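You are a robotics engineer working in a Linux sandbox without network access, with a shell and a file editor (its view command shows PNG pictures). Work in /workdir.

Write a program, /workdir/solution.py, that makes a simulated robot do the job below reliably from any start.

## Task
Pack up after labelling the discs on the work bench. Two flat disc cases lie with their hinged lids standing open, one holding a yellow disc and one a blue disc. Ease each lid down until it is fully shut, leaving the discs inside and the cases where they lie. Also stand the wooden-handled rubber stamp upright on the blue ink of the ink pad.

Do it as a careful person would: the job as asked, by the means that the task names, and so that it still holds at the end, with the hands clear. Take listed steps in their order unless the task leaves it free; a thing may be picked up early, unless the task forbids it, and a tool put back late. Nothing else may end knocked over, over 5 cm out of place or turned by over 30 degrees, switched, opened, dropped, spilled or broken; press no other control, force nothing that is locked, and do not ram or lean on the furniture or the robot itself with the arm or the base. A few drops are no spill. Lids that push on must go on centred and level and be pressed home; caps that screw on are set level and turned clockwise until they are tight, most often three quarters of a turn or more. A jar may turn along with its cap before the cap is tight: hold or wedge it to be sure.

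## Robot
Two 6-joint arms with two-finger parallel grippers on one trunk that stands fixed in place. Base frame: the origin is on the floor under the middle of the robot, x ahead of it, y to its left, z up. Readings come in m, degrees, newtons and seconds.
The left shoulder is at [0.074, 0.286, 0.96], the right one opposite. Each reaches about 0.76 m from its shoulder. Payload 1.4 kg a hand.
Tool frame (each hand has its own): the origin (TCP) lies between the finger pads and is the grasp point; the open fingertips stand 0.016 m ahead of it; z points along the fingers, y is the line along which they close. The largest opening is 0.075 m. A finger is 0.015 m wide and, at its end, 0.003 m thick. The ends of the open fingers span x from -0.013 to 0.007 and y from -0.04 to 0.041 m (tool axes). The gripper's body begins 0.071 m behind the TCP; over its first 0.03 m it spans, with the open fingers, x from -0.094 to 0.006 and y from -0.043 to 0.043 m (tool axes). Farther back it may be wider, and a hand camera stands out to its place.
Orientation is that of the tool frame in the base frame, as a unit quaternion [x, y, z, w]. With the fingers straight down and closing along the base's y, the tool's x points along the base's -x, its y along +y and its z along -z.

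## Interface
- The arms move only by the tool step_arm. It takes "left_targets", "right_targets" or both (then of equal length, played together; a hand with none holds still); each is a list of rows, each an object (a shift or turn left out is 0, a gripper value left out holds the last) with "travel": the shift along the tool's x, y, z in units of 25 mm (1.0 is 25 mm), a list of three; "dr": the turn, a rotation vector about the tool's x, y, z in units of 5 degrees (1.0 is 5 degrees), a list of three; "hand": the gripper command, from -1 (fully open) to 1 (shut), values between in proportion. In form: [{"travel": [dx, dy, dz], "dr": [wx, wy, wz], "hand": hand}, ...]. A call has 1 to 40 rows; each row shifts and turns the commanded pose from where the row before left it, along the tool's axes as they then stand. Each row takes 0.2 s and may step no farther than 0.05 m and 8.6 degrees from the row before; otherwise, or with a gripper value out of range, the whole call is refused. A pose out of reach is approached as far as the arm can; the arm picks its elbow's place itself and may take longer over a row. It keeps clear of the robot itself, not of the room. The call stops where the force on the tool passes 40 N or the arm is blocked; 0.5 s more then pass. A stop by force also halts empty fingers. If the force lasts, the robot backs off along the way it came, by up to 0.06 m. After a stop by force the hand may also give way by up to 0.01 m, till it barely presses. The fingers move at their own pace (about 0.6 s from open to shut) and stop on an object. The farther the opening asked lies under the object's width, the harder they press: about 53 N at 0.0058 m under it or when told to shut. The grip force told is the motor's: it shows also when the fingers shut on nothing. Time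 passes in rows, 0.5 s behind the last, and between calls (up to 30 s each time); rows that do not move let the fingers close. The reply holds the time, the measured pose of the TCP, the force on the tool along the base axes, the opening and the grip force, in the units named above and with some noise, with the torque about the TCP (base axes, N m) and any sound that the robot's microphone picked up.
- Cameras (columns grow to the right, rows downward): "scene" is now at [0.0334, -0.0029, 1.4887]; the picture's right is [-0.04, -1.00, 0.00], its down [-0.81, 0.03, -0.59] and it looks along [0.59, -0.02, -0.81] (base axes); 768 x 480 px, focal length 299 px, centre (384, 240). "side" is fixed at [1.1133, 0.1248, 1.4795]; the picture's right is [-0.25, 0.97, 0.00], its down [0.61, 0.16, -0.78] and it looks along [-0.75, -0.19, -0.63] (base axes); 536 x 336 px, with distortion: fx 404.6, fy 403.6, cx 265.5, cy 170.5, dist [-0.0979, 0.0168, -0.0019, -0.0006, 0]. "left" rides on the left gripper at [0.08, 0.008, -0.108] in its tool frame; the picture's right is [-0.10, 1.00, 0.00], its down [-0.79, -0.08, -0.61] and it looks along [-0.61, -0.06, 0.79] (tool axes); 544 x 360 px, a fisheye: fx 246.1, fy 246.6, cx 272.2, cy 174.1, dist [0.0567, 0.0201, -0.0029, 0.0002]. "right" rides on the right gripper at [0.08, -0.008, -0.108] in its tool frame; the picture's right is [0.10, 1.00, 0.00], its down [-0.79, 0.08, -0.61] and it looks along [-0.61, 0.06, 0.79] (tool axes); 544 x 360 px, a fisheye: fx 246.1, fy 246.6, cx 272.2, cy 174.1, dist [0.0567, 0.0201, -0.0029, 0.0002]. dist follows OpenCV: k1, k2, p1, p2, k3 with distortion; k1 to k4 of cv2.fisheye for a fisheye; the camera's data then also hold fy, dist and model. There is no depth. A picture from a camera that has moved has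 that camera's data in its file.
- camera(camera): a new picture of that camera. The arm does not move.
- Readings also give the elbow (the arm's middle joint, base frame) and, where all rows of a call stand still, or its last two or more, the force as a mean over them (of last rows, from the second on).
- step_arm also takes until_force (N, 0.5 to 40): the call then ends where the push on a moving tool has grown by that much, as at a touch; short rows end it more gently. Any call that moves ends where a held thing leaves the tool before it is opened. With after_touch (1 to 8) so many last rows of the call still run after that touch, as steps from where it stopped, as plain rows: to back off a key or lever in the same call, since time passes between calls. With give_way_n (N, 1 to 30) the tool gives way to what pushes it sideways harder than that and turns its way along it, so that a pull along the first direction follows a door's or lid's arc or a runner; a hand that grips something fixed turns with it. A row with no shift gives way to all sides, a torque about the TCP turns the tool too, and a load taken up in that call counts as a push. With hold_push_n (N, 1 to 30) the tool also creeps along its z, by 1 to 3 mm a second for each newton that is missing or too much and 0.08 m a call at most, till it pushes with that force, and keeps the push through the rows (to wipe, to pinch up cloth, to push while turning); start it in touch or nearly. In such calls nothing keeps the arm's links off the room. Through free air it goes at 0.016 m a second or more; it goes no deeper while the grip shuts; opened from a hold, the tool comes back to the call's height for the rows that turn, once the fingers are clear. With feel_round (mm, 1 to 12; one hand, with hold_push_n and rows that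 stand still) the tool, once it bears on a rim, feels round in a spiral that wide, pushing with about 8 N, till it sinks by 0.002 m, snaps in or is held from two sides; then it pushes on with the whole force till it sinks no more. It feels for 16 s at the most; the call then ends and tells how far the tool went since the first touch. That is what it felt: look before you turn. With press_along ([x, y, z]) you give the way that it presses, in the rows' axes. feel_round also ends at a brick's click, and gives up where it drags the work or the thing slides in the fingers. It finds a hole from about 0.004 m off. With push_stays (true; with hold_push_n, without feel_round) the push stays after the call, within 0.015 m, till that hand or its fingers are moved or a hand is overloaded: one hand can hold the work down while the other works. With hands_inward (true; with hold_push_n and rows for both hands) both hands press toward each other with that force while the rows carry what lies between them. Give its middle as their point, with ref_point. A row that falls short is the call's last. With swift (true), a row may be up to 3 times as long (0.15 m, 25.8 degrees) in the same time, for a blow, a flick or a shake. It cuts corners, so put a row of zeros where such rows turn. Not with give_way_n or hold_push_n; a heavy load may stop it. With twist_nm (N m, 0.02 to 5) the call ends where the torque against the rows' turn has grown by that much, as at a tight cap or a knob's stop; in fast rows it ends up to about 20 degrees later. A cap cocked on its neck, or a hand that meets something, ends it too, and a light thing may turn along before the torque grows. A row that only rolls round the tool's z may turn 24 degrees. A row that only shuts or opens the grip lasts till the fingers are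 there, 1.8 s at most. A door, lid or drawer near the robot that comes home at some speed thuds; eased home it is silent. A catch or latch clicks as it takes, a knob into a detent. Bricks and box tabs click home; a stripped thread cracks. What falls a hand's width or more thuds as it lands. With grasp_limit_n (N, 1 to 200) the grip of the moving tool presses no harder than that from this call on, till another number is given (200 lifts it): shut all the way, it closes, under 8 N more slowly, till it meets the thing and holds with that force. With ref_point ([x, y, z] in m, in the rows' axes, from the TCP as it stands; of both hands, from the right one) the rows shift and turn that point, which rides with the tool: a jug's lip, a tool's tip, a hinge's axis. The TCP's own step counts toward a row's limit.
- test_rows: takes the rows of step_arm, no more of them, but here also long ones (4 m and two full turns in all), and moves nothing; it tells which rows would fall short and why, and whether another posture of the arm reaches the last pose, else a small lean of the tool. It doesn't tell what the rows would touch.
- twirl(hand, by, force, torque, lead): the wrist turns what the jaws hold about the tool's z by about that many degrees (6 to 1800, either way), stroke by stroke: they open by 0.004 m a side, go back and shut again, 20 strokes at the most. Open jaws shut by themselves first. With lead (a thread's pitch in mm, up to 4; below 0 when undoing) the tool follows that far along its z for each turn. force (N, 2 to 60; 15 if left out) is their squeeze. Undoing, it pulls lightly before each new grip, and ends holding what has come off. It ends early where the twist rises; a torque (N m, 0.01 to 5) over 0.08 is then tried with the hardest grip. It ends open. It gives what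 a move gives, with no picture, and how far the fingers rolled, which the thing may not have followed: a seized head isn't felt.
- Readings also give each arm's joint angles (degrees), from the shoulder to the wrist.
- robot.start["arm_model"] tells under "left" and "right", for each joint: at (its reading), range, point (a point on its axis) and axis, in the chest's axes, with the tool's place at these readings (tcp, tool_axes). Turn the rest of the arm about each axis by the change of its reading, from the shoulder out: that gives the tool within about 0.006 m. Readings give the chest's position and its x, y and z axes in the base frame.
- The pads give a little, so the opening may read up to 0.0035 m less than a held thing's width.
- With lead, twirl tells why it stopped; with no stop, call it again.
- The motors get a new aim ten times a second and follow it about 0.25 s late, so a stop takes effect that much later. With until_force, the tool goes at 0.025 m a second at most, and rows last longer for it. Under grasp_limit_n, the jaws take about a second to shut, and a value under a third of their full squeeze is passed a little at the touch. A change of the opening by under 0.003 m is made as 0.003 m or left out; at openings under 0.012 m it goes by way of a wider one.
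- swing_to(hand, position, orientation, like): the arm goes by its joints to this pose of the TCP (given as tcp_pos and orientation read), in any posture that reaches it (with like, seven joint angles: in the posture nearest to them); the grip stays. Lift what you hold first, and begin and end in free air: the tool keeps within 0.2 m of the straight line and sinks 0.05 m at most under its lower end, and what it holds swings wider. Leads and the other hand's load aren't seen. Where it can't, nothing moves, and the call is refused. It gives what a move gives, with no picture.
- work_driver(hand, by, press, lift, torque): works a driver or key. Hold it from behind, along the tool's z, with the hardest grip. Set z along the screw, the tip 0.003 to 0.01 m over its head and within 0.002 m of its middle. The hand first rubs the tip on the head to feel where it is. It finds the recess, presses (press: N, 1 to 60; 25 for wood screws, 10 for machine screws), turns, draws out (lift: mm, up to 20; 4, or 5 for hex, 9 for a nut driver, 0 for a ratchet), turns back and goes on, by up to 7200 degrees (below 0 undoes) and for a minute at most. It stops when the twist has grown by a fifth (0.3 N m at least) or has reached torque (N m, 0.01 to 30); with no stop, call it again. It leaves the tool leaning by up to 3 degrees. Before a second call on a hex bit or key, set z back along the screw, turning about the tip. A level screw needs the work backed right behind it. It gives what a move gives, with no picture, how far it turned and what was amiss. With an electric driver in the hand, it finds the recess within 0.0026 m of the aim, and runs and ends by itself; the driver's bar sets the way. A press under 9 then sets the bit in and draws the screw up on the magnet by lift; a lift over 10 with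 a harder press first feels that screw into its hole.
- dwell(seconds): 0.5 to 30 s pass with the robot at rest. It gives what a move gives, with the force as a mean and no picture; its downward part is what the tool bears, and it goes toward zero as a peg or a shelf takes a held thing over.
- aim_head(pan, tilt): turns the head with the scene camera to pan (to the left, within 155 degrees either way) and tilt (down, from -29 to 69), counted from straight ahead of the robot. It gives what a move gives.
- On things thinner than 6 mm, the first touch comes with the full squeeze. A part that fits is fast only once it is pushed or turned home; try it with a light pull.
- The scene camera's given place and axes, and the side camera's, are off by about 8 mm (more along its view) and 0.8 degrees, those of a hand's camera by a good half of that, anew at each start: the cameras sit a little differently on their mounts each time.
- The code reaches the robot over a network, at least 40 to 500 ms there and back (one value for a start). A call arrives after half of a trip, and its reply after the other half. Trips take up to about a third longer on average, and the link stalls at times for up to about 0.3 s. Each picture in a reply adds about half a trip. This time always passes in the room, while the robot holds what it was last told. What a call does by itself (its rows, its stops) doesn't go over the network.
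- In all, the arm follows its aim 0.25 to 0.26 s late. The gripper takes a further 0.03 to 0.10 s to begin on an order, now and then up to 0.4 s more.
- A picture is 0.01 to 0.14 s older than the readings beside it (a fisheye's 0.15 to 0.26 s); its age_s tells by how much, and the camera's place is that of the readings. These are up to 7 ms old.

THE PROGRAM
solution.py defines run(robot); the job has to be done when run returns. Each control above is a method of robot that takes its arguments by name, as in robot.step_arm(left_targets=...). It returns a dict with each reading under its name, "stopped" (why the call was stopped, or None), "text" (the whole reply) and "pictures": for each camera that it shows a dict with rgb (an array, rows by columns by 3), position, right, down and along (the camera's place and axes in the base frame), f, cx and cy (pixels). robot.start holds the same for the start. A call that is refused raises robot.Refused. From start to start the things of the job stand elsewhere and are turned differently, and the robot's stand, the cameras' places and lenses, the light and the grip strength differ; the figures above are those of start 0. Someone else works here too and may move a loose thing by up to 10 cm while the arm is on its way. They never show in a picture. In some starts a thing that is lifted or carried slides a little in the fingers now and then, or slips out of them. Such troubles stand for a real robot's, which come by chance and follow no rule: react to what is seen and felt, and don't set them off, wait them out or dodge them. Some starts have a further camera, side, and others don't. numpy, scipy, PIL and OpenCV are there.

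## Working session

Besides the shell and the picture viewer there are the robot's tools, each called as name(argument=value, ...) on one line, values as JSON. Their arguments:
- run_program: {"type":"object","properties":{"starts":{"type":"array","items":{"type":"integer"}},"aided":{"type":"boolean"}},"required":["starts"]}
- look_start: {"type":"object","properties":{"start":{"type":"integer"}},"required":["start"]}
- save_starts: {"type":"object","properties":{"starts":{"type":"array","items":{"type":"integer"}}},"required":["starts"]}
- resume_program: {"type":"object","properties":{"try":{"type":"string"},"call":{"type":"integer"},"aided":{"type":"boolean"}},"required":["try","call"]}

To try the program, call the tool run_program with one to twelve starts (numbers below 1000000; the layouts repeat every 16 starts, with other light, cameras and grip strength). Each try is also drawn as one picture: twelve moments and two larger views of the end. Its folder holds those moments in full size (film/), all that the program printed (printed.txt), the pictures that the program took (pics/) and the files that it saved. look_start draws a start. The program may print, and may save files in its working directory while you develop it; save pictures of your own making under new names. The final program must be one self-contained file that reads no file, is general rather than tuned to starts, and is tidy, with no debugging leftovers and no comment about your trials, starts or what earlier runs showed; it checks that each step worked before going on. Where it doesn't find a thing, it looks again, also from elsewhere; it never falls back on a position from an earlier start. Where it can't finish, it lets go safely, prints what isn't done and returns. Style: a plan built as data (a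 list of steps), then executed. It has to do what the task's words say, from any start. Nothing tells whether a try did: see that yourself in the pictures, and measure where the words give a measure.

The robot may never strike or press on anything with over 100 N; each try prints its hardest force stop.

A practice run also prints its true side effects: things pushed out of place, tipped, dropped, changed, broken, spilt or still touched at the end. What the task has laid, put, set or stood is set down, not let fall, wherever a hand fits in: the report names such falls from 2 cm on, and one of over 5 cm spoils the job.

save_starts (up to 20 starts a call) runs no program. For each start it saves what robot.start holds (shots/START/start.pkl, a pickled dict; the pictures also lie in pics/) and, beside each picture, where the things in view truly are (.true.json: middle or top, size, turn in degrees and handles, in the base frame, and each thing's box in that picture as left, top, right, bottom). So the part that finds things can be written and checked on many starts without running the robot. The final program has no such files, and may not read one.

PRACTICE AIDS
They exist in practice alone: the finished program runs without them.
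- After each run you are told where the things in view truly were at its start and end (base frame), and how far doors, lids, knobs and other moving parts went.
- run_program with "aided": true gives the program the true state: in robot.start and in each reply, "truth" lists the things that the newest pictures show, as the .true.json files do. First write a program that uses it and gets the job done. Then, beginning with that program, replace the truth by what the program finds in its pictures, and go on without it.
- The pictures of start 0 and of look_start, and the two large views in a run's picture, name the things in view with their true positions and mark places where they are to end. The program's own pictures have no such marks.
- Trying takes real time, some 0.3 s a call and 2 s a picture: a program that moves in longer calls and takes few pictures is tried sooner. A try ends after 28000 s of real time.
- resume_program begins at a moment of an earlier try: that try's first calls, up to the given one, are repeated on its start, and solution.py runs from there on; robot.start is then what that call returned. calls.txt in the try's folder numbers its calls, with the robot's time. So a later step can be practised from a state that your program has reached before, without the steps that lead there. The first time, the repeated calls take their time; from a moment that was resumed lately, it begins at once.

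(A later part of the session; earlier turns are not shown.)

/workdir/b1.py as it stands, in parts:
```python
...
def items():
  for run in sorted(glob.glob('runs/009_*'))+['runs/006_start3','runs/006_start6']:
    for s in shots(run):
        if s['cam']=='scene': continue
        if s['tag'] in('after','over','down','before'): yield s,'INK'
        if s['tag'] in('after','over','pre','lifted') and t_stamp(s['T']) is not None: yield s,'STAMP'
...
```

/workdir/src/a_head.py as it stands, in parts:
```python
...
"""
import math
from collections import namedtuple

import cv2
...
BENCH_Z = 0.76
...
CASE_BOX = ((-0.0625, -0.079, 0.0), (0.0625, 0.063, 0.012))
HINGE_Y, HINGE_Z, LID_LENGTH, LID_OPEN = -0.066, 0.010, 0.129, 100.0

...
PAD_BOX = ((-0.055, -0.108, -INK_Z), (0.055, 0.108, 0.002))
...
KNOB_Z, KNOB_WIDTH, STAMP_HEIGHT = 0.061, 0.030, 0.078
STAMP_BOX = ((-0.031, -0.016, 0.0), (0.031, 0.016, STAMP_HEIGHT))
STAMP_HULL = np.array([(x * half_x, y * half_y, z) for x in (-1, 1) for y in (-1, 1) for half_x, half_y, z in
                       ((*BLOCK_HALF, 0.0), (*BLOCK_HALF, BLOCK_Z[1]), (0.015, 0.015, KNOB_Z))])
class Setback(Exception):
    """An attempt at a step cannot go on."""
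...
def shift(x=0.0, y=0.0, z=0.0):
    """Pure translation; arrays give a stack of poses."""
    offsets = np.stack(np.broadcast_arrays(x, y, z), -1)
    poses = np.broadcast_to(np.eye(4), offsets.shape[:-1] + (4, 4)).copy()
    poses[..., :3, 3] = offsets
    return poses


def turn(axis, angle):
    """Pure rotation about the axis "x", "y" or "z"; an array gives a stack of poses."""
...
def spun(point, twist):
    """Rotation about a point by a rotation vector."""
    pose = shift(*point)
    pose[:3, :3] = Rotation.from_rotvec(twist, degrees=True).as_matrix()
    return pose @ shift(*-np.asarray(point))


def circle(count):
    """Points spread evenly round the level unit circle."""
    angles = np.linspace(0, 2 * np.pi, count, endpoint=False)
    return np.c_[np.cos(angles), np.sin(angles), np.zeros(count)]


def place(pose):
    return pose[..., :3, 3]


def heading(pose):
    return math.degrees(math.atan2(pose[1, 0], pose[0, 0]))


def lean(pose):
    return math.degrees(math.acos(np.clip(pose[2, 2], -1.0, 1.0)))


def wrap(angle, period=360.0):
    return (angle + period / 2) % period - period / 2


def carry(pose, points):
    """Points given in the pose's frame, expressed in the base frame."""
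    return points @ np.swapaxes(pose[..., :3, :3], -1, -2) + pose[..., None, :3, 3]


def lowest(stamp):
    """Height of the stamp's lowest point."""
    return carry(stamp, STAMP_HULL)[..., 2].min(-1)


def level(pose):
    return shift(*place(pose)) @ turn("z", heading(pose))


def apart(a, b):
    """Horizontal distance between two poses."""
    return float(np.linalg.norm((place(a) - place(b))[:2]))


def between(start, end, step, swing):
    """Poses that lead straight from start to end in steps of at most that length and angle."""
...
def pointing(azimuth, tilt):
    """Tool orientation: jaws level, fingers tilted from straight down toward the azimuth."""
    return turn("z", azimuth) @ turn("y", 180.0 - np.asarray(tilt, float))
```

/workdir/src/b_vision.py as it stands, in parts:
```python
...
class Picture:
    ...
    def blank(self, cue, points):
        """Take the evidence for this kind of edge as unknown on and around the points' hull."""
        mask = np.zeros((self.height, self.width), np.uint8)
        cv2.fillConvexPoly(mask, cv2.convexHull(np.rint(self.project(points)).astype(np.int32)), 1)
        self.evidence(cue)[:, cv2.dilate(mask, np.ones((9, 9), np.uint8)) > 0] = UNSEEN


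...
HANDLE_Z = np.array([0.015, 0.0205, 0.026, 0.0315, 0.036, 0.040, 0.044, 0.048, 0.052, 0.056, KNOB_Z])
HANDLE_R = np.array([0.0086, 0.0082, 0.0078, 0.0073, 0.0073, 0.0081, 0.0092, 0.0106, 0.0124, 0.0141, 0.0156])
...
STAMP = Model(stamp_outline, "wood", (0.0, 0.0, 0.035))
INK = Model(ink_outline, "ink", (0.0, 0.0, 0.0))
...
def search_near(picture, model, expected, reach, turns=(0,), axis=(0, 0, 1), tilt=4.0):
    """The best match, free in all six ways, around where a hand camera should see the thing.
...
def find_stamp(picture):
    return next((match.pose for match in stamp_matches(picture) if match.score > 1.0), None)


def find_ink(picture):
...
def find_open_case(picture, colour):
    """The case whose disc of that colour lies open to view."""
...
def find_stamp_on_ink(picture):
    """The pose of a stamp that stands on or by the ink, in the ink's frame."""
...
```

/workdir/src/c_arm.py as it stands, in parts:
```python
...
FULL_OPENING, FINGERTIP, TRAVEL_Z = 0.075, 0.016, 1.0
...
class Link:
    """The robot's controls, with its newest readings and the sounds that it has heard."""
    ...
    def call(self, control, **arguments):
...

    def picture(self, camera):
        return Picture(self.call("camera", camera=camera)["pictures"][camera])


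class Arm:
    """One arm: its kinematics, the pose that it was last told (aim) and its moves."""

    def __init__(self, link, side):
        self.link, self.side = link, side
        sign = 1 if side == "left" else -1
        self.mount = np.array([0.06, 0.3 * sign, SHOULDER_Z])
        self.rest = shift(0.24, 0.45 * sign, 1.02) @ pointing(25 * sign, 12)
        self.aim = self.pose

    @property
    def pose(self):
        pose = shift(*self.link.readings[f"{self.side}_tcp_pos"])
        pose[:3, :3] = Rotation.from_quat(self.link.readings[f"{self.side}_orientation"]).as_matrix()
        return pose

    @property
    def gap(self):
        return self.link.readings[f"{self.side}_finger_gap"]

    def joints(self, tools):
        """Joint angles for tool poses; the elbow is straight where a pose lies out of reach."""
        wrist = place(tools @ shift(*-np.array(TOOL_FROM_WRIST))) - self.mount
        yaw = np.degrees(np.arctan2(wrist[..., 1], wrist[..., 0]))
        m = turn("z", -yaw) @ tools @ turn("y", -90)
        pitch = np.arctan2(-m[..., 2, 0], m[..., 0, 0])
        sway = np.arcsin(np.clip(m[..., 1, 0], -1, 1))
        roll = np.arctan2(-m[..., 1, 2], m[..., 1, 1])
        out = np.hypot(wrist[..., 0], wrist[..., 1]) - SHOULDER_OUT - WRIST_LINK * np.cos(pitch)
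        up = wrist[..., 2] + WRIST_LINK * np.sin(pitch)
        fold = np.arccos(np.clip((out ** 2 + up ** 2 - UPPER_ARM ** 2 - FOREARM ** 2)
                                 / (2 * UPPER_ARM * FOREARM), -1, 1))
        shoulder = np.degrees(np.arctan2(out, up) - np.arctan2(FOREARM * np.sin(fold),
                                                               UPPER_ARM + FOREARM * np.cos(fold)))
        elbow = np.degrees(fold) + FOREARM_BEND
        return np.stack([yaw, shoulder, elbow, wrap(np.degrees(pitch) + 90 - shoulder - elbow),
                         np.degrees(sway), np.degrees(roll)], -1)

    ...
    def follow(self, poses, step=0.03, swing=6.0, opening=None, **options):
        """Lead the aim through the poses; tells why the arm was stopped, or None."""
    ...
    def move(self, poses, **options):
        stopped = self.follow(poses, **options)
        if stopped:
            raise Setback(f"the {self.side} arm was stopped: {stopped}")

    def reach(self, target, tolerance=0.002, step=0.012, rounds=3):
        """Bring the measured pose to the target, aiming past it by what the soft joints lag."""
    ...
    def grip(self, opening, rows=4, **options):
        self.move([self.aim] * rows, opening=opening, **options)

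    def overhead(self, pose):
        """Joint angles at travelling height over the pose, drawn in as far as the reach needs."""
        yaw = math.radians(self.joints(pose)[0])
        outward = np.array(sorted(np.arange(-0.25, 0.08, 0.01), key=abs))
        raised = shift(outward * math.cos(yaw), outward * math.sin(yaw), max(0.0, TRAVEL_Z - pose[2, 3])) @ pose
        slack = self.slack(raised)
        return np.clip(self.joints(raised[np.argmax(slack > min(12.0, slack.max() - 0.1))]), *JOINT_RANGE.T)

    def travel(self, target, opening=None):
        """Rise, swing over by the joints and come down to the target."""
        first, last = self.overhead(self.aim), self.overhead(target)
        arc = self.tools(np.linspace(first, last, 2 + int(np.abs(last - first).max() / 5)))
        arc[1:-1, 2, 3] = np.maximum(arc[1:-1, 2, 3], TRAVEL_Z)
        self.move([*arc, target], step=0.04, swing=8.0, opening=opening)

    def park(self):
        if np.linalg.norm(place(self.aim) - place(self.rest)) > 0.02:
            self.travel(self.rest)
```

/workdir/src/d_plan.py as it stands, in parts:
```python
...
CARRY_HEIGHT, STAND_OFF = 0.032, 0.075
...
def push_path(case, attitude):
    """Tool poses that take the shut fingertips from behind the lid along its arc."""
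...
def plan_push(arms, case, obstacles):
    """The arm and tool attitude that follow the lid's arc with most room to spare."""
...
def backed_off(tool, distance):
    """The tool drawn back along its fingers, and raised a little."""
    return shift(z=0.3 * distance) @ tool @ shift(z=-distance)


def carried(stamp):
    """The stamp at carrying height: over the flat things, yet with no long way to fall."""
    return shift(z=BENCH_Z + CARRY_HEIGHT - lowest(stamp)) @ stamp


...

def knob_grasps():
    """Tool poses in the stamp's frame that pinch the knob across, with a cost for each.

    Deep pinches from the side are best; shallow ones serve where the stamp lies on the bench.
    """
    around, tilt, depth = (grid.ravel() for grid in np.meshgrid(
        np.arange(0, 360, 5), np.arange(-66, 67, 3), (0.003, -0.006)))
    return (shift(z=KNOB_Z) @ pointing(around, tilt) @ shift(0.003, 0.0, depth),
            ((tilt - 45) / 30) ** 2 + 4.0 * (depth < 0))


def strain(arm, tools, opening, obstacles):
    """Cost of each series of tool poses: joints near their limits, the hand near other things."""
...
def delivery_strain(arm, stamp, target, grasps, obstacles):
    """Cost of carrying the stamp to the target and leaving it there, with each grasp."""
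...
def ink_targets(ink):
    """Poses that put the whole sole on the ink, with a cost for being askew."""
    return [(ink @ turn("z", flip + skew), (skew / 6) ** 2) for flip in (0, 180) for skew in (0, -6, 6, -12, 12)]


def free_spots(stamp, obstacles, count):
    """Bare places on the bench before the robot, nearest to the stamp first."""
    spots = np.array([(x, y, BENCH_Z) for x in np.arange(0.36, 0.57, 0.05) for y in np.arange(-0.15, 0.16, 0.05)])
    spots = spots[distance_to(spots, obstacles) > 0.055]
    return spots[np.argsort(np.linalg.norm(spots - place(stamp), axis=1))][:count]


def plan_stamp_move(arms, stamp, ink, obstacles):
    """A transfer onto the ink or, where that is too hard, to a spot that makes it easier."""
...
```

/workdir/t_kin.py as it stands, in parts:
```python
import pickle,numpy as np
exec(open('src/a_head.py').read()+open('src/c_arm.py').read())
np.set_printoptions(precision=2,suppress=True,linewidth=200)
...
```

```bash
cd /workdir && python3 - <<'E'
p='src/d_plan.py'; s=open(p).read()
a=s.index('def carried('); b=s.index('def knob_grasps')
s=s[:a]+'''def carried(stamp, floor=BENCH_Z):
    """The stamp at carrying height: over the flat things, yet with no long way to fall."""
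    return shift(z=floor + CARRY_HEIGHT - lowest(stamp)) @ stamp


def carry_path(start, end, step, swing, floor=BENCH_Z):
    """Poses of the stamp at carrying height, its knob going straight from start to end."""
    knob = shift(z=KNOB_Z)
    way = between(start @ knob, end @ knob, step, swing) @ np.linalg.inv(knob)
    return carried(np.concatenate([[start], way]), floor)


'''+s[b:]
open(p,'w').write(s)
p='src/a_head.py'; s=open(p).read()
s=s.replace('''def level(pose):
    return shift(*place(pose)) @ turn("z", heading(pose))
''','''def twist_to(start, end):
    """The rotation vector, in base axes, that turns one pose like the other."""
    return Rotation.from_matrix(end[:3, :3] @ start[:3, :3].T).as_rotvec(degrees=True)


def knob_of(stamp):
    return place(stamp @ shift(z=KNOB_Z))
''')
s=s.replace('''HINGE_Y, HINGE_Z,''','''OPEN_CASE_BOX = ((-0.0625, -0.095, 0.0), (0.0625, 0.063, 0.14))
HINGE_Y, HINGE_Z,''')
open(p,'w').write(s)
p='src/c_arm.py'; s=open(p).read()
s=s.replace('''        self.aim = self.pose

    @property
    def pose''','''        self.lookout = shift(0.36, 0.1 * sign, 1.06) @ pointing(-15 * sign, 5)
        self.aim = self.pose

    @property
    def pose''')
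s=s.replace('''    def joints(self, tools):''','''    @property
    def holding(self):
        return 0.008 < self.gap < 0.045

    def joints(self, tools):''')
s=s.replace('''    def overhead(self''','''    def touch_down(self, least, most, firmness=2):
        """Sink in short steps until the hand rests on something; tells whether it does.

        Before it has sunk by the least depth, a halt may be the joints' friction.
        """
        top, halts = self.pose[2, 3], 0
        while top - self.pose[2, 3] < most:
            before = self.pose[2, 3]
            self.move([shift(z=-0.003) @ self.aim] * 2)
            halts = halts + 1 if before - self.pose[2, 3] < 0.001 else 0
            if halts >= (firmness if top - self.pose[2, 3] > least else 7):
                return True
        return False

    def overhead(self''')
open(p,'w').write(s)
E
cat > src/e_job.py <<'E'

# ---------------------------------------------------------------- what the robot knows of the bench

HEAD_VIEWS = ((0, 55), (18, 48), (-18, 62))
COLOURS = ("yellow", "blue")


class Job:
    """The robot at the bench, with what it has seen and done there so far."""

    def __init__(self, robot):
        self.link = Link(robot)
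        self.arms = [Arm(self.link, side) for side in ("left", "right")]
        self.head_view = None
        self.cases, self.latched = {}, set()

    def head_picture(self, view=HEAD_VIEWS[0]):
        if view != self.head_view:
            self.link.call("aim_head", pan=view[0], tilt=view[1])
            self.head_view = view
        return self.link.picture("scene")

    def views(self):
        """Pictures of the bench from one place after another."""
        for view in HEAD_VIEWS:
            yield self.head_picture(view)
        if "side" in self.link.cameras:
            yield self.link.picture("side")
        for arm in self.arms:
            arm.travel(arm.lookout)
            picture = self.link.picture(arm.side)
            arm.park()
            yield picture

    def find(self, what, finder, first=None):
        """Look, in the given picture first, until the finder tells where the thing is."""
        for picture in itertools.chain([first] if first else [], self.views()):
            pose = finder(picture)
            if pose is not None:
                return pose
        raise Setback(f"{what} is not to be seen")

    def obstacles(self, ink=None, stamp=None, but=None):
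        things = [(case, CASE_BOX if colour in self.latched else OPEN_CASE_BOX)
                  for colour, case in self.cases.items() if colour != but]
        return [(pose, box) for pose, box in things + [(ink, PAD_BOX), (stamp, STAMP_BOX)] if pose is not None]

    def clear_hands(self):
        """Set down whatever is held, draw back from the bench and park."""
        for arm in self.arms:
            if arm.holding:
                arm.touch_down(0.01, 0.06)
                arm.grip(FULL_OPENING)
            if arm.pose[2, 3] < BENCH_Z + 0.14:
                arm.follow([backed_off(arm.pose, STAND_OFF)], step=0.012)
            arm.park()


# ---------------------------------------------------------------- shutting a case

def shut_lid(job, colour):
    """Lead the lid down along its arc with the shut fingertips, until its catch takes."""
    picture = job.head_picture()
    for disc in COLOURS:
        case = find_open_case(picture, disc)
        if case is not None:
            job.cases[disc] = case
            job.latched.discard(disc)
    if colour not in job.cases:
        job.cases[colour] = job.find(f"the {colour} disc", partial(find_open_case, colour=colour))
    case = job.cases[colour]
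    arm, attitude = plan_push(job.arms, case, job.obstacles(find_ink(picture), find_stamp(picture), but=colour))
    path = push_path(case, attitude)

    arm.travel(shift(z=0.09) @ path[0], opening=0.0)
    for pose in (arm.aim, path[0]):
        arm.move([pose, pose], step=0.02)
        seen = find_open_case(job.head_picture(), colour)
        if seen is not None and apart(seen, case) > 0.015 and job.head_view == HEAD_VIEWS[0]:
            raise Setback("the case has been moved")

    job.link.sounds.clear()
    arm.move(path[1:], step=0.007)
    for _ in range(4):
        if not job.link.heard("click"):
            job.link.call("dwell", seconds=1.0)
    if job.link.heard("click") or arm.touch_down(0.008, 0.04, firmness=6):
        job.latched.add(colour)


def lid_is_shut(job, colour):
    return colour in job.latched and find_open_case(job.head_picture(), colour) is None


# ---------------------------------------------------------------- moving the stamp

GRIP_FORCE, HOVER = 30.0, 0.016


def sight_stamp(job, arm, expected, reach, turns=(0,)):
    """Where the hand's camera sees the resting stamp; a slight lean is the soft arm's, not its own."""
    match = search_near(job.link.picture(arm.side), STAMP, expected, reach, turns, tilt=8.0)
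    if match.score < 0.4:
        raise Setback("the stamp is not where it was")
    twist = twist_to(expected, match.pose)
    if math.hypot(*twist[:2]) > 12:
        return match.pose
    turned = turn("z", twist[2]) @ expected
    return shift(*knob_of(match.pose) - knob_of(turned)) @ turned


def take_stamp(job, arm, stamp, grasp):
    """Close in on the knob look by look, pinch it and tell where the stamp then stands."""
    for distance in (STAND_OFF, 0.03, 0.0, 0.0, 0.0, 0.0):
        arm.reach(backed_off(stamp @ grasp, distance))
        stamp = sight_stamp(job, arm, stamp, 0.015)
        miss = np.linalg.norm(place(stamp @ grasp) - place(arm.pose))
        if miss < 0.003:
            break
    if miss > 0.007:
        raise Setback("the fingers do not settle round the knob")
    arm.grip(0.0, grasp_limit_n=GRIP_FORCE)
    if not 0.022 < arm.gap < 0.036:
        arm.grip(FULL_OPENING)
        raise Setback("the fingers missed the knob")
    return stamp


class Load:
    """The stamp in a hand: its pose in the tool's frame and the height that it was taken from."""

    def __init__(self, job, arm, stamp):
        self.job, self.arm = job, arm
        self.in_tool, self.floor = np.linalg.inv(arm.pose) @ stamp, lowest(stamp)

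    @property
    def pose(self):
        return self.arm.pose @ self.in_tool

    @property
    def grasp(self):
        return np.linalg.inv(self.in_tool)

    def look(self):
        """A picture from the hand, in which the stamp is measured anew: it may have slid."""
        picture = self.job.link.picture(self.arm.side)
        if not self.arm.holding:
            raise Setback("the stamp slipped out of the fingers")
        match = search_near(picture, STAMP, self.pose, 0.012, (-24, -12, 0, 12, 24), self.arm.pose[:3, 1], tilt=8.0)
        if match.score > 0.4:
            self.in_tool = np.linalg.inv(self.arm.pose) @ match.pose
        return picture

    def carry_to(self, target):
        path = carry_path(self.pose, target, 0.015, 4.0, self.floor) @ self.grasp
        self.arm.reach(path[0], tolerance=0.004, step=0.008)
        self.arm.move(path[1:])
        self.arm.reach(path[-1], tolerance=0.004)

    def nudge_to(self, wanted, obstacles):
        """Correct the stamp's place, and as much of its attitude as the arm and the room allow."""
        stamp, arm = self.pose, self.arm
        for share in (1.0, 0.6, 0.3, 0.0):
            change = shift(*place(wanted) - place(stamp)) @ spun(place(stamp), share * twist_to(stamp, wanted))
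            if np.isfinite(strain(arm, (shift(z=-HOVER) @ change @ arm.pose)[None, None], KNOB_WIDTH, obstacles)[0]):
                break
        arm.move([change @ arm.aim] * 2, step=0.008, swing=3.0)

    def set_down(self, target):
        height = lowest(self.pose) - target[2, 3]
        if not self.arm.touch_down(height - 0.008, height + 0.03):
            raise Setback("the stamp found nothing to stand on")
        self.arm.grip(FULL_OPENING)


def sight_ink(picture, expected, stamp):
    """Where the hand's camera sees the ink past the held stamp, or None."""
    handle = np.concatenate([circle(8) * radius + (0, 0, z) for z, radius in zip(HANDLE_Z, HANDLE_R)])
    for part in (STAMP_HULL[STAMP_HULL[:, 2] < KNOB_Z], handle):
        picture.blank(INK.cue, carry(stamp, part))
    match = search_near(picture, INK, expected, 0.025, (-6, 0, 6))
    return match.pose if match.score > 0.42 else None


def retarget(job, load, ink):
    """The easiest pose on the ink for the grasp in hand, else one on a bare spot of the bench."""
    obstacles = job.obstacles(ink)
    spots = [(shift(*spot) @ turn("z", angle), 100.0) for spot in free_spots(load.pose, obstacles, 6)
             for angle in range(0, 360, 30)]
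    cost, target = min(((extra + delivery_strain(load.arm, load.pose, pose, load.grasp[None], obstacles)[0], pose)
                        for pose, extra in ink_targets(ink) + spots), key=lambda option: option[0])
    if not np.isfinite(cost):
        raise Setback("the stamp cannot be taken anywhere with this grasp")
    return target


def deliver(job, load, target, ink, bias):
    """Carry the stamp to the target, follow the ink if it is moved, centre the stamp and set it down.

    The target and the ink are as the head sees them; bias takes that to where the hand finds them.
    """
    aim = bias @ target
    load.carry_to(aim)
    for _ in range(7):
        seen = find_ink(job.head_picture())
        if seen is not None and (apart(seen, ink) > 0.015 or abs(wrap(heading(seen) - heading(ink), 180)) > 8):
            ink, target = seen, retarget(job, load, seen)
            aim = bias @ target
            load.carry_to(aim)
            continue
        picture = load.look()
        if apart(target, ink) < 0.01:
            on_ink = np.linalg.inv(ink) @ target
            close = sight_ink(picture, aim @ np.linalg.inv(on_ink), load.pose)
            aim = aim if close is None else close @ on_ink
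        if apart(load.pose, aim) < 0.003 and np.linalg.norm(twist_to(load.pose, aim)) < 6:
            break
        load.nudge_to(shift(z=HOVER) @ aim, job.obstacles(ink))
    load.set_down(aim)


def stand_stamp(job):
    """Take the stamp by its knob and stand it on the ink, or on the way there."""
    picture = job.head_picture()
    ink, found = job.find("the ink", find_ink, picture), job.find("the stamp", find_stamp, picture)
    obstacles = job.obstacles(ink)
    first = plan_stamp_move(job.arms, found, ink, obstacles)
    arm = first.arm
    arm.travel(backed_off(found @ first.grasp, STAND_OFF), opening=FULL_OPENING)
    arm.reach(arm.aim, tolerance=0.005)

    stamp = sight_stamp(job, arm, found, 0.035, (-24, -16, -8, 0, 8, 16, 24))
    bias = shift(*knob_of(stamp) - knob_of(found))
    transfer = plan_stamp_move([arm], np.linalg.inv(bias) @ stamp, ink, obstacles)
    if np.linalg.norm(twist_to(arm.aim, stamp @ transfer.grasp)) > 25:
        arm.travel(backed_off(stamp @ transfer.grasp, STAND_OFF))
    load = Load(job, arm, take_stamp(job, arm, stamp, transfer.grasp))
    deliver(job, load, transfer.target, ink, bias)


def stamp_is_on_ink(job):
    for view in HEAD_VIEWS:
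        picture = job.head_picture(view)
        if find_ink(picture) is not None:
            stamp = find_stamp_on_ink(picture)
            return (stamp is not None and abs(stamp[0, 3]) < 0.018 and abs(stamp[1, 3]) < 0.014
                    and abs(wrap(heading(stamp), 180)) < 30)
    return False


# ---------------------------------------------------------------- the plan

Step = namedtuple("Step", "goal act check attempts")

PLAN = [
    Step("shut the case of the yellow disc",
         partial(shut_lid, colour="yellow"), partial(lid_is_shut, colour="yellow"), 3),
    Step("shut the case of the blue disc",
         partial(shut_lid, colour="blue"), partial(lid_is_shut, colour="blue"), 3),
    Step("stand the stamp on the ink", stand_stamp, stamp_is_on_ink, 7),
]


def attempt(action, job):
    """What the action gives, or None after telling what set it back."""
    try:
        return action(job)
    except Setback as setback:
        print(f"Setback: {setback}")
        return None


def run(robot):
    job = Job(robot)
    attempt(Job.clear_hands, job)
    for step in PLAN:
        for _ in range(step.attempts):
            attempt(step.act, job)
            attempt(Job.clear_hands, job)
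            if attempt(step.check, job):
                break
    undone = [step.goal for step in PLAN if not attempt(step.check, job)]
    print("Not done: " + "; ".join(undone) if undone else "Both cases are shut and the stamp stands on the ink.")
E
python3 - <<'E'
p='/workdir/src/a_head.py'; s=open(p).read()
s=s.replace('import math\nfrom collections import namedtuple\n','import itertools\nimport math\nfrom collections import namedtuple\nfrom functools import partial\n')
open(p,'w').write(s)
p='/workdir/src/c_arm.py'; s=open(p).read()
s=s.replace('''    def picture(self, camera):''','''    def heard(self, sound):
        return any(sound in heard for heard in self.sounds)

    def picture(self, camera):''')
open(p,'w').write(s)
E
cat > src/x_log.py <<'E'

# ==== development wrapper (not part of the solution)
import pickle as _pickle, time as _time
np.set_printoptions(precision=1,suppress=True,linewidth=200)
_OUT=open('rep.txt','w'); _REC=None
class _Rec:
    def __init__(s, robot):
        s._r=robot; s.start=robot.start; s.Refused=robot.Refused; s.log=[('start',{},robot.start)]; s.T={}; s.t=0; s.rd=dict(robot.start); s._see(robot.start)
    def _see(s,r):
        s.t=r.get('time_s',s.t); s.rd.update(r)
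        for t in r.get('truth',[]) or []:
            s.T[t['name']+('/top' if 'top' in t else '')]=t
    def __getattr__(s,n):
        f=getattr(s._r,n)
        def g(**k):
            r=f(**k); s.log.append((n,k,r)); s._see(r)
            if r.get('stopped') or r.get('heard'): _say('  !!',n,r.get('stopped'),r.get('heard'))
            return r
        return g
def _say(*a): print('%5.0f #%d'%(_REC.t,len(_REC.log)-1),*a,file=_OUT,flush=True)
def _P(p):
    if p is None: return 'None'
    if isinstance(p,Match): return '%.2f %s'%(p.score,_P(p.pose))
    if isinstance(p,Transfer): return '%s cost %.1f tilt %.0f -> %s'%(p.arm.side,p.cost,math.degrees(math.atan2(-p.grasp[2,0],-p.grasp[2,2])),_P(p.target))
    if isinstance(p,np.ndarray) and p.shape==(4,4): return '(%.0f %.0f %.0f h%.0f l%.0f)'%(*1000*place(p),heading(p),lean(p))
    return str(p)
def _wrap(name,extra=None,owner=None):
    f=getattr(owner,name) if owner else globals()[name]
    def g(*a,**k):
        t=_time.process_time()
        try: r=f(*a,**k)
        except Setback as e: _say(name,'SETBACK',e); raise
        _say(name,_P(r),extra(r,*a,**k) if extra else '','[%.1fs]'%(_time.process_time()-t))
        return r
    if owner: setattr(owner,name,g)
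    else: globals()[name]=g
def _near(r,pic,model,exp,*a,**k):
    _REC.log.append(('note',dict(tag='fit',model=model.cue,pose=r.pose,score=r.score,expected=exp),{}))
    t=_REC.T.get('rubber stamp')
    return '%s d %s'%(model.cue,1000*(place(r.pose)-place(exp)))+(' TRUE %s tilt %s'%(t['handles'][0],t['tilt']) if t and model.cue=='wood' else '')
_wrap('find_ink'); _wrap('find_stamp'); _wrap('find_stamp_on_ink'); _wrap('plan_stamp_move'); _wrap('search_near',_near); _wrap('retarget')
_sm=stamp_matches
def stamp_matches(p):
    r=_sm(p); _say('  stamp_matches',_P(r[0]) if r else None,'next %.2f'%max([m.score for m in r if apart(m.pose,r[0].pose)>0.06],default=0)); return r
_wrap('take_stamp',lambda r,job,arm,*a:'gap %.4f kit %s'%(arm.gap,1000*knob_of(np.linalg.inv(arm.pose)@r)))
_wrap('look',lambda r,l:'gap %.4f kit %s pose %s'%(l.arm.gap,1000*knob_of(l.in_tool),_P(l.pose)),Load)
_wrap('touch_down',lambda r,a,*x,**k:'%s lag %s'%(np.array(x)*1000,1000*(place(a.pose)-place(a.aim))),Arm)
_run=run
def run(robot):
    global _REC
    _REC=_Rec(robot)
    try: _run(_REC)
    finally: _pickle.dump(_REC.log,open('log.pkl','wb'))
E
cat > build.sh <<'E'
#!/bin/sh
cd /workdir; cat src/a_head.py src/b_vision.py src/c_arm.py src/d_plan.py src/e_job.py > clean.py
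if [ "$1" = clean ]; then cp clean.py solution.py; else cat clean.py src/x_log.py "$@" > solution.py; fi
python3 -m py_compile solution.py && wc -l solution.py
E
chmod +x build.sh; ./build.sh; python3 -m pyflakes solution.py 2>&1 | head
```

```text
1211 solution.py
python3.13: No module named pyflakes
```

run_program(starts=[3,2])

```text
start 3: the program ran to its end; ended at 128 s after 64 calls; force stops 0; side effects: none; picture: runs/012_start3/film.png
truly, at the start (base frame, m): mix disc case lid middle [0.5, -0.247, 0.833], turned to 100.0 degrees (shut 0.0, open 170.0); backup disc case lid middle [0.5, 0.103, 0.833], turned to 100.0 degrees (shut 0.0, open 170.0); rubber stamp middle [0.323, 0.107, 0.799], turned -92.0 degrees; ink pad top [0.573, -0.011, 0.774], turned -89.0 degrees; backup disc case middle [0.5, 0.172, 0.764], turned -180.0 degrees; backup disc middle [0.5, 0.18, 0.765], turned -180.0 degrees; ink pad middle [0.609, -0.01, 0.768], turned -89.0 degrees; mix disc case middle [0.5, -0.178, 0.764], turned -180.0 degrees; mix disc middle [0.5, -0.17, 0.765], turned -180.0 degrees
truly, at the end (base frame, m): mix disc case lid middle [0.5, -0.172, 0.77], turned to -0.0 degrees (shut 0.0, open 170.0); backup disc case lid middle [0.5, 0.178, 0.77], turned to -0.0 degrees (shut 0.0, open 170.0); rubber stamp middle [0.577, -0.012, 0.813], turned -87.0 degrees; ink pad top [0.575, -0.012, 0.774], turned -89.0 degrees; track sheet middle [0.58, 0.44, 0.76], turned -86.0 degrees; backup disc middle [0.5, 0.18, 0.765], turned -180.0 degrees; mix disc case middle [0.5, -0.178, 0.764], turned -180.0 degrees
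truly, parts that move: mix disc case lid turns from 0 (shut) to 170 (open) degrees: 100 at the start, -0 to 100 on the way, -0 at the end; backup disc case lid turns from 0 (shut) to 170 (open) degrees: 100 at the start, -0 to 100 on the way, -0 at the end; desk fan vanes turns from 0 (shut) to 180 (open) degrees: -0 at the start, -0 to -0 on the way, -0 at the end; desk fan speed dial turns from 0 (shut) to 120 (open) degrees: 0 at the start, 0 to 0 on the way, 0 at the end; kitchen scale tare button slides from 0 (shut) to 2 (open) mm: -0 at the start, -0 to -0 on the way, -0 at the end; spray bottle trigger turns from 0 (shut) to 20 (open) degrees: -0 at the start, -0 to -0 on the way, -0 at the end
Both cases are shut and the stamp stands on the ink.

start 2: the program ran to its end; ended at 297 s after 82 calls; force stops 0; side effects: none; picture: runs/012_start2/film.png
truly, at the start (base frame, m): mix disc case lid middle [0.55, -0.297, 0.833], turned to 100.0 degrees (shut 0.0, open 170.0); backup disc case lid middle [0.55, 0.053, 0.833], turned to 100.0 degrees (shut 0.0, open 170.0); rubber stamp middle [0.342, -0.016, 0.799], turned -82.0 degrees; ink pad top [0.716, -0.055, 0.774], turned -25.0 degrees; backup disc case middle [0.55, 0.122, 0.764], turned -180.0 degrees; backup disc middle [0.55, 0.13, 0.765], turned -180.0 degrees
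truly, at the end (base frame, m): mix disc case lid middle [0.55, -0.221, 0.77], turned to -0.0 degrees (shut 0.0, open 170.0); backup disc case lid middle [0.55, 0.129, 0.77], turned to -0.0 degrees (shut 0.0, open 170.0); rubber stamp middle [0.342, -0.016, 0.799], turned -82.0 degrees; ink pad top [0.716, -0.055, 0.774], turned -25.0 degrees
truly, parts that move: mix disc case lid turns from 0 (shut) to 170 (open) degrees: 100 at the start, -0 to 100 on the way, -0 at the end; backup disc case lid turns from 0 (shut) to 170 (open) degrees: 100 at the start, -0 to 100 on the way, -0 at the end; desk fan vanes turns from 0 (shut) to 180 (open) degrees: -0 at the start, -0 to -0 on the way, -0 at the end; desk fan speed dial turns from 0 (shut) to 120 (open) degrees: 0 at the start, 0 to 0 on the way, 0 at the end
Setback: no hand can take the stamp to the ink
Setback: no hand can take the stamp to the ink
Setback: no hand can take the stamp to the ink
Setback: no hand can take the stamp to the ink
Setback: no hand can take the stamp to the ink
Setback: no hand can take the stamp to the ink
Setback: no hand can take the stamp to the ink
Not done: stand the stamp on the ink
```

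```bash
cd /workdir && cat runs/012_start3/rep.txt; head -22 runs/012_start2/rep.txt
```

```text
    7 #4 find_ink (588 -6 774 h91 l0)  [0.8s]
    7 #4   stamp_matches 1.40 (338 112 760 h88 l0) next 0.73
    7 #4 find_stamp (338 112 760 h88 l0)  [1.9s]
   28 #10   !! step_arm None click
   35 #14 find_ink (588 -6 774 h91 l0)  [0.7s]
   35 #14   stamp_matches 1.41 (337 112 760 h88 l0) next 0.66
   35 #14 find_stamp (337 112 760 h88 l0)  [1.9s]
   57 #20   !! step_arm None click
   64 #24 find_ink (588 -7 774 h91 l0)  [0.8s]
   64 #24   stamp_matches 1.38 (338 112 760 h87 l0) next 0.64
   64 #24 find_stamp (338 112 760 h87 l0)  [1.9s]
   64 #24 plan_stamp_move left cost 0.0 tilt 45 -> (588 -7 774 h91 l0)  [0.3s]
   74 #28 search_near 0.53 (319 102 772 h86 l3) wood d [-19.2 -10.4  12.3] [0.4s]
   74 #28 plan_stamp_move left cost 0.0 tilt 45 -> (588 -7 774 h91 l0)  [0.1s]
   77 #32 search_near 0.54 (319 101 774 h86 l3) wood d [ 2.7 -1.8  2.2] [0.2s]
   80 #35 search_near 0.52 (316 100 773 h87 l3) wood d [ 0.7 -2.  -1.7] [0.2s]
   83 #39 search_near 0.52 (318 98 770 h86 l4) wood d [ 3.7 -3.3 -3. ] [0.2s]
   84 #42 search_near 0.53 (317 97 770 h86 l4) wood d [ 2.9 -3.3  0.8] [0.2s]
   88 #43 take_stamp (313 100 770 h86 l0) gap 0.0302 kit [-2.1 -1.  -4. ] [0.9s]
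   98 #49 find_ink (587 -6 774 h91 l0)  [0.8s]
   98 #51 search_near 0.53 (569 -19 802 h89 l7) wood d [ 2.9 -4.1  0.3] [0.3s]
   98 #51 look <<run_path>.Picture object at 0x7f63357e0950> gap 0.0302 kit [-0.7 -5.3 -5.2] pose (569 -19 802 h89 l7) [0.3s]
   98 #52 search_near 0.50 (569 -17 784 h91 l1) ink d [ 3.3 -1.2 -1.8] [0.1s]
  102 #54 find_ink (587 -6 774 h91 l0)  [0.9s]
  102 #56 search_near 0.52 (570 -17 802 h91 l2) wood d [-0.1  0.6  0.5] [0.3s]
  102 #56 look <<run_path>.Picture object at 0x7f6344db4c00> gap 0.0302 kit [-0.8 -5.1 -5.8] pose (570 -17 802 h91 l2) [0.3s]
  102 #57 search_near 0.50 (570 -18 783 h91 l2) ink d [ 0.5 -0.9 -0.9] [0.1s]
  114 #66 touch_down True [ 9.8 47.8] lag [ 1.3 -4.2 13.2] [0.0s]
  124 #70 find_ink (590 -8 774 h91 l0)  [0.8s]
  124 #70 find_ink (590 -8 774 h91 l0)  [0.6s]
  124 #70 find_stamp_on_ink (0 -6 -0 h2 l0)  [1.0s]
  124 #73 find_ink (589 -8 774 h92 l0)  [0.7s]
  124 #73 find_ink (589 -8 774 h92 l0)  [0.6s]
  124 #73 find_stamp_on_ink (-0 -7 -0 h-177 l0)  [1.0s]
    8 #4 find_ink (723 -57 774 h154 l0)  [0.7s]
    8 #4   stamp_matches 1.16 (353 -14 760 h98 l0) next 0.93
    8 #4 find_stamp (353 -14 760 h98 l0)  [7.1s]
   34 #11   !! dwell None click
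   41 #15 find_ink (724 -57 774 h155 l0)  [0.8s]
   41 #15   stamp_matches 1.17 (352 -15 760 h98 l0) next 0.92
   41 #15 find_stamp (352 -15 760 h98 l0)  [7.1s]
   68 #21   !! step_arm None click
   74 #25 find_ink (723 -57 774 h155 l0)  [0.8s]
   74 #25   stamp_matches 1.14 (352 -14 760 h100 l0) next 0.74
   74 #25 find_stamp (352 -14 760 h100 l0)  [7.5s]
   74 #25 plan_stamp_move left cost 8.6 tilt 45 -> (360 0 760 h30 l0)  [5.7s]
   96 #30 search_near 0.49 (337 -27 784 h100 l2) wood d [-14.9 -13.   23.8] [0.4s]
   96 #30 plan_stamp_move SETBACK no hand can take the stamp to the ink
  105 #33 find_ink (723 -57 774 h155 l0)  [0.7s]
  105 #33 find_ink (723 -57 774 h155 l0)  [0.6s]
  105 #33 find_stamp_on_ink None  [1.0s]
  105 #34 find_ink (723 -57 774 h154 l0)  [0.8s]
  105 #34   stamp_matches 1.15 (353 -15 760 h100 l0) next 0.73
  105 #34 find_stamp (353 -15 760 h100 l0)  [7.1s]
  105 #34 plan_stamp_move left cost 8.7 tilt 45 -> (360 0 760 h30 l0)  [4.9s]
  127 #39 search_near 0.50 (337 -28 784 h100 l2) wood d [-16.2 -13.6  24. ] [0.4s]
```

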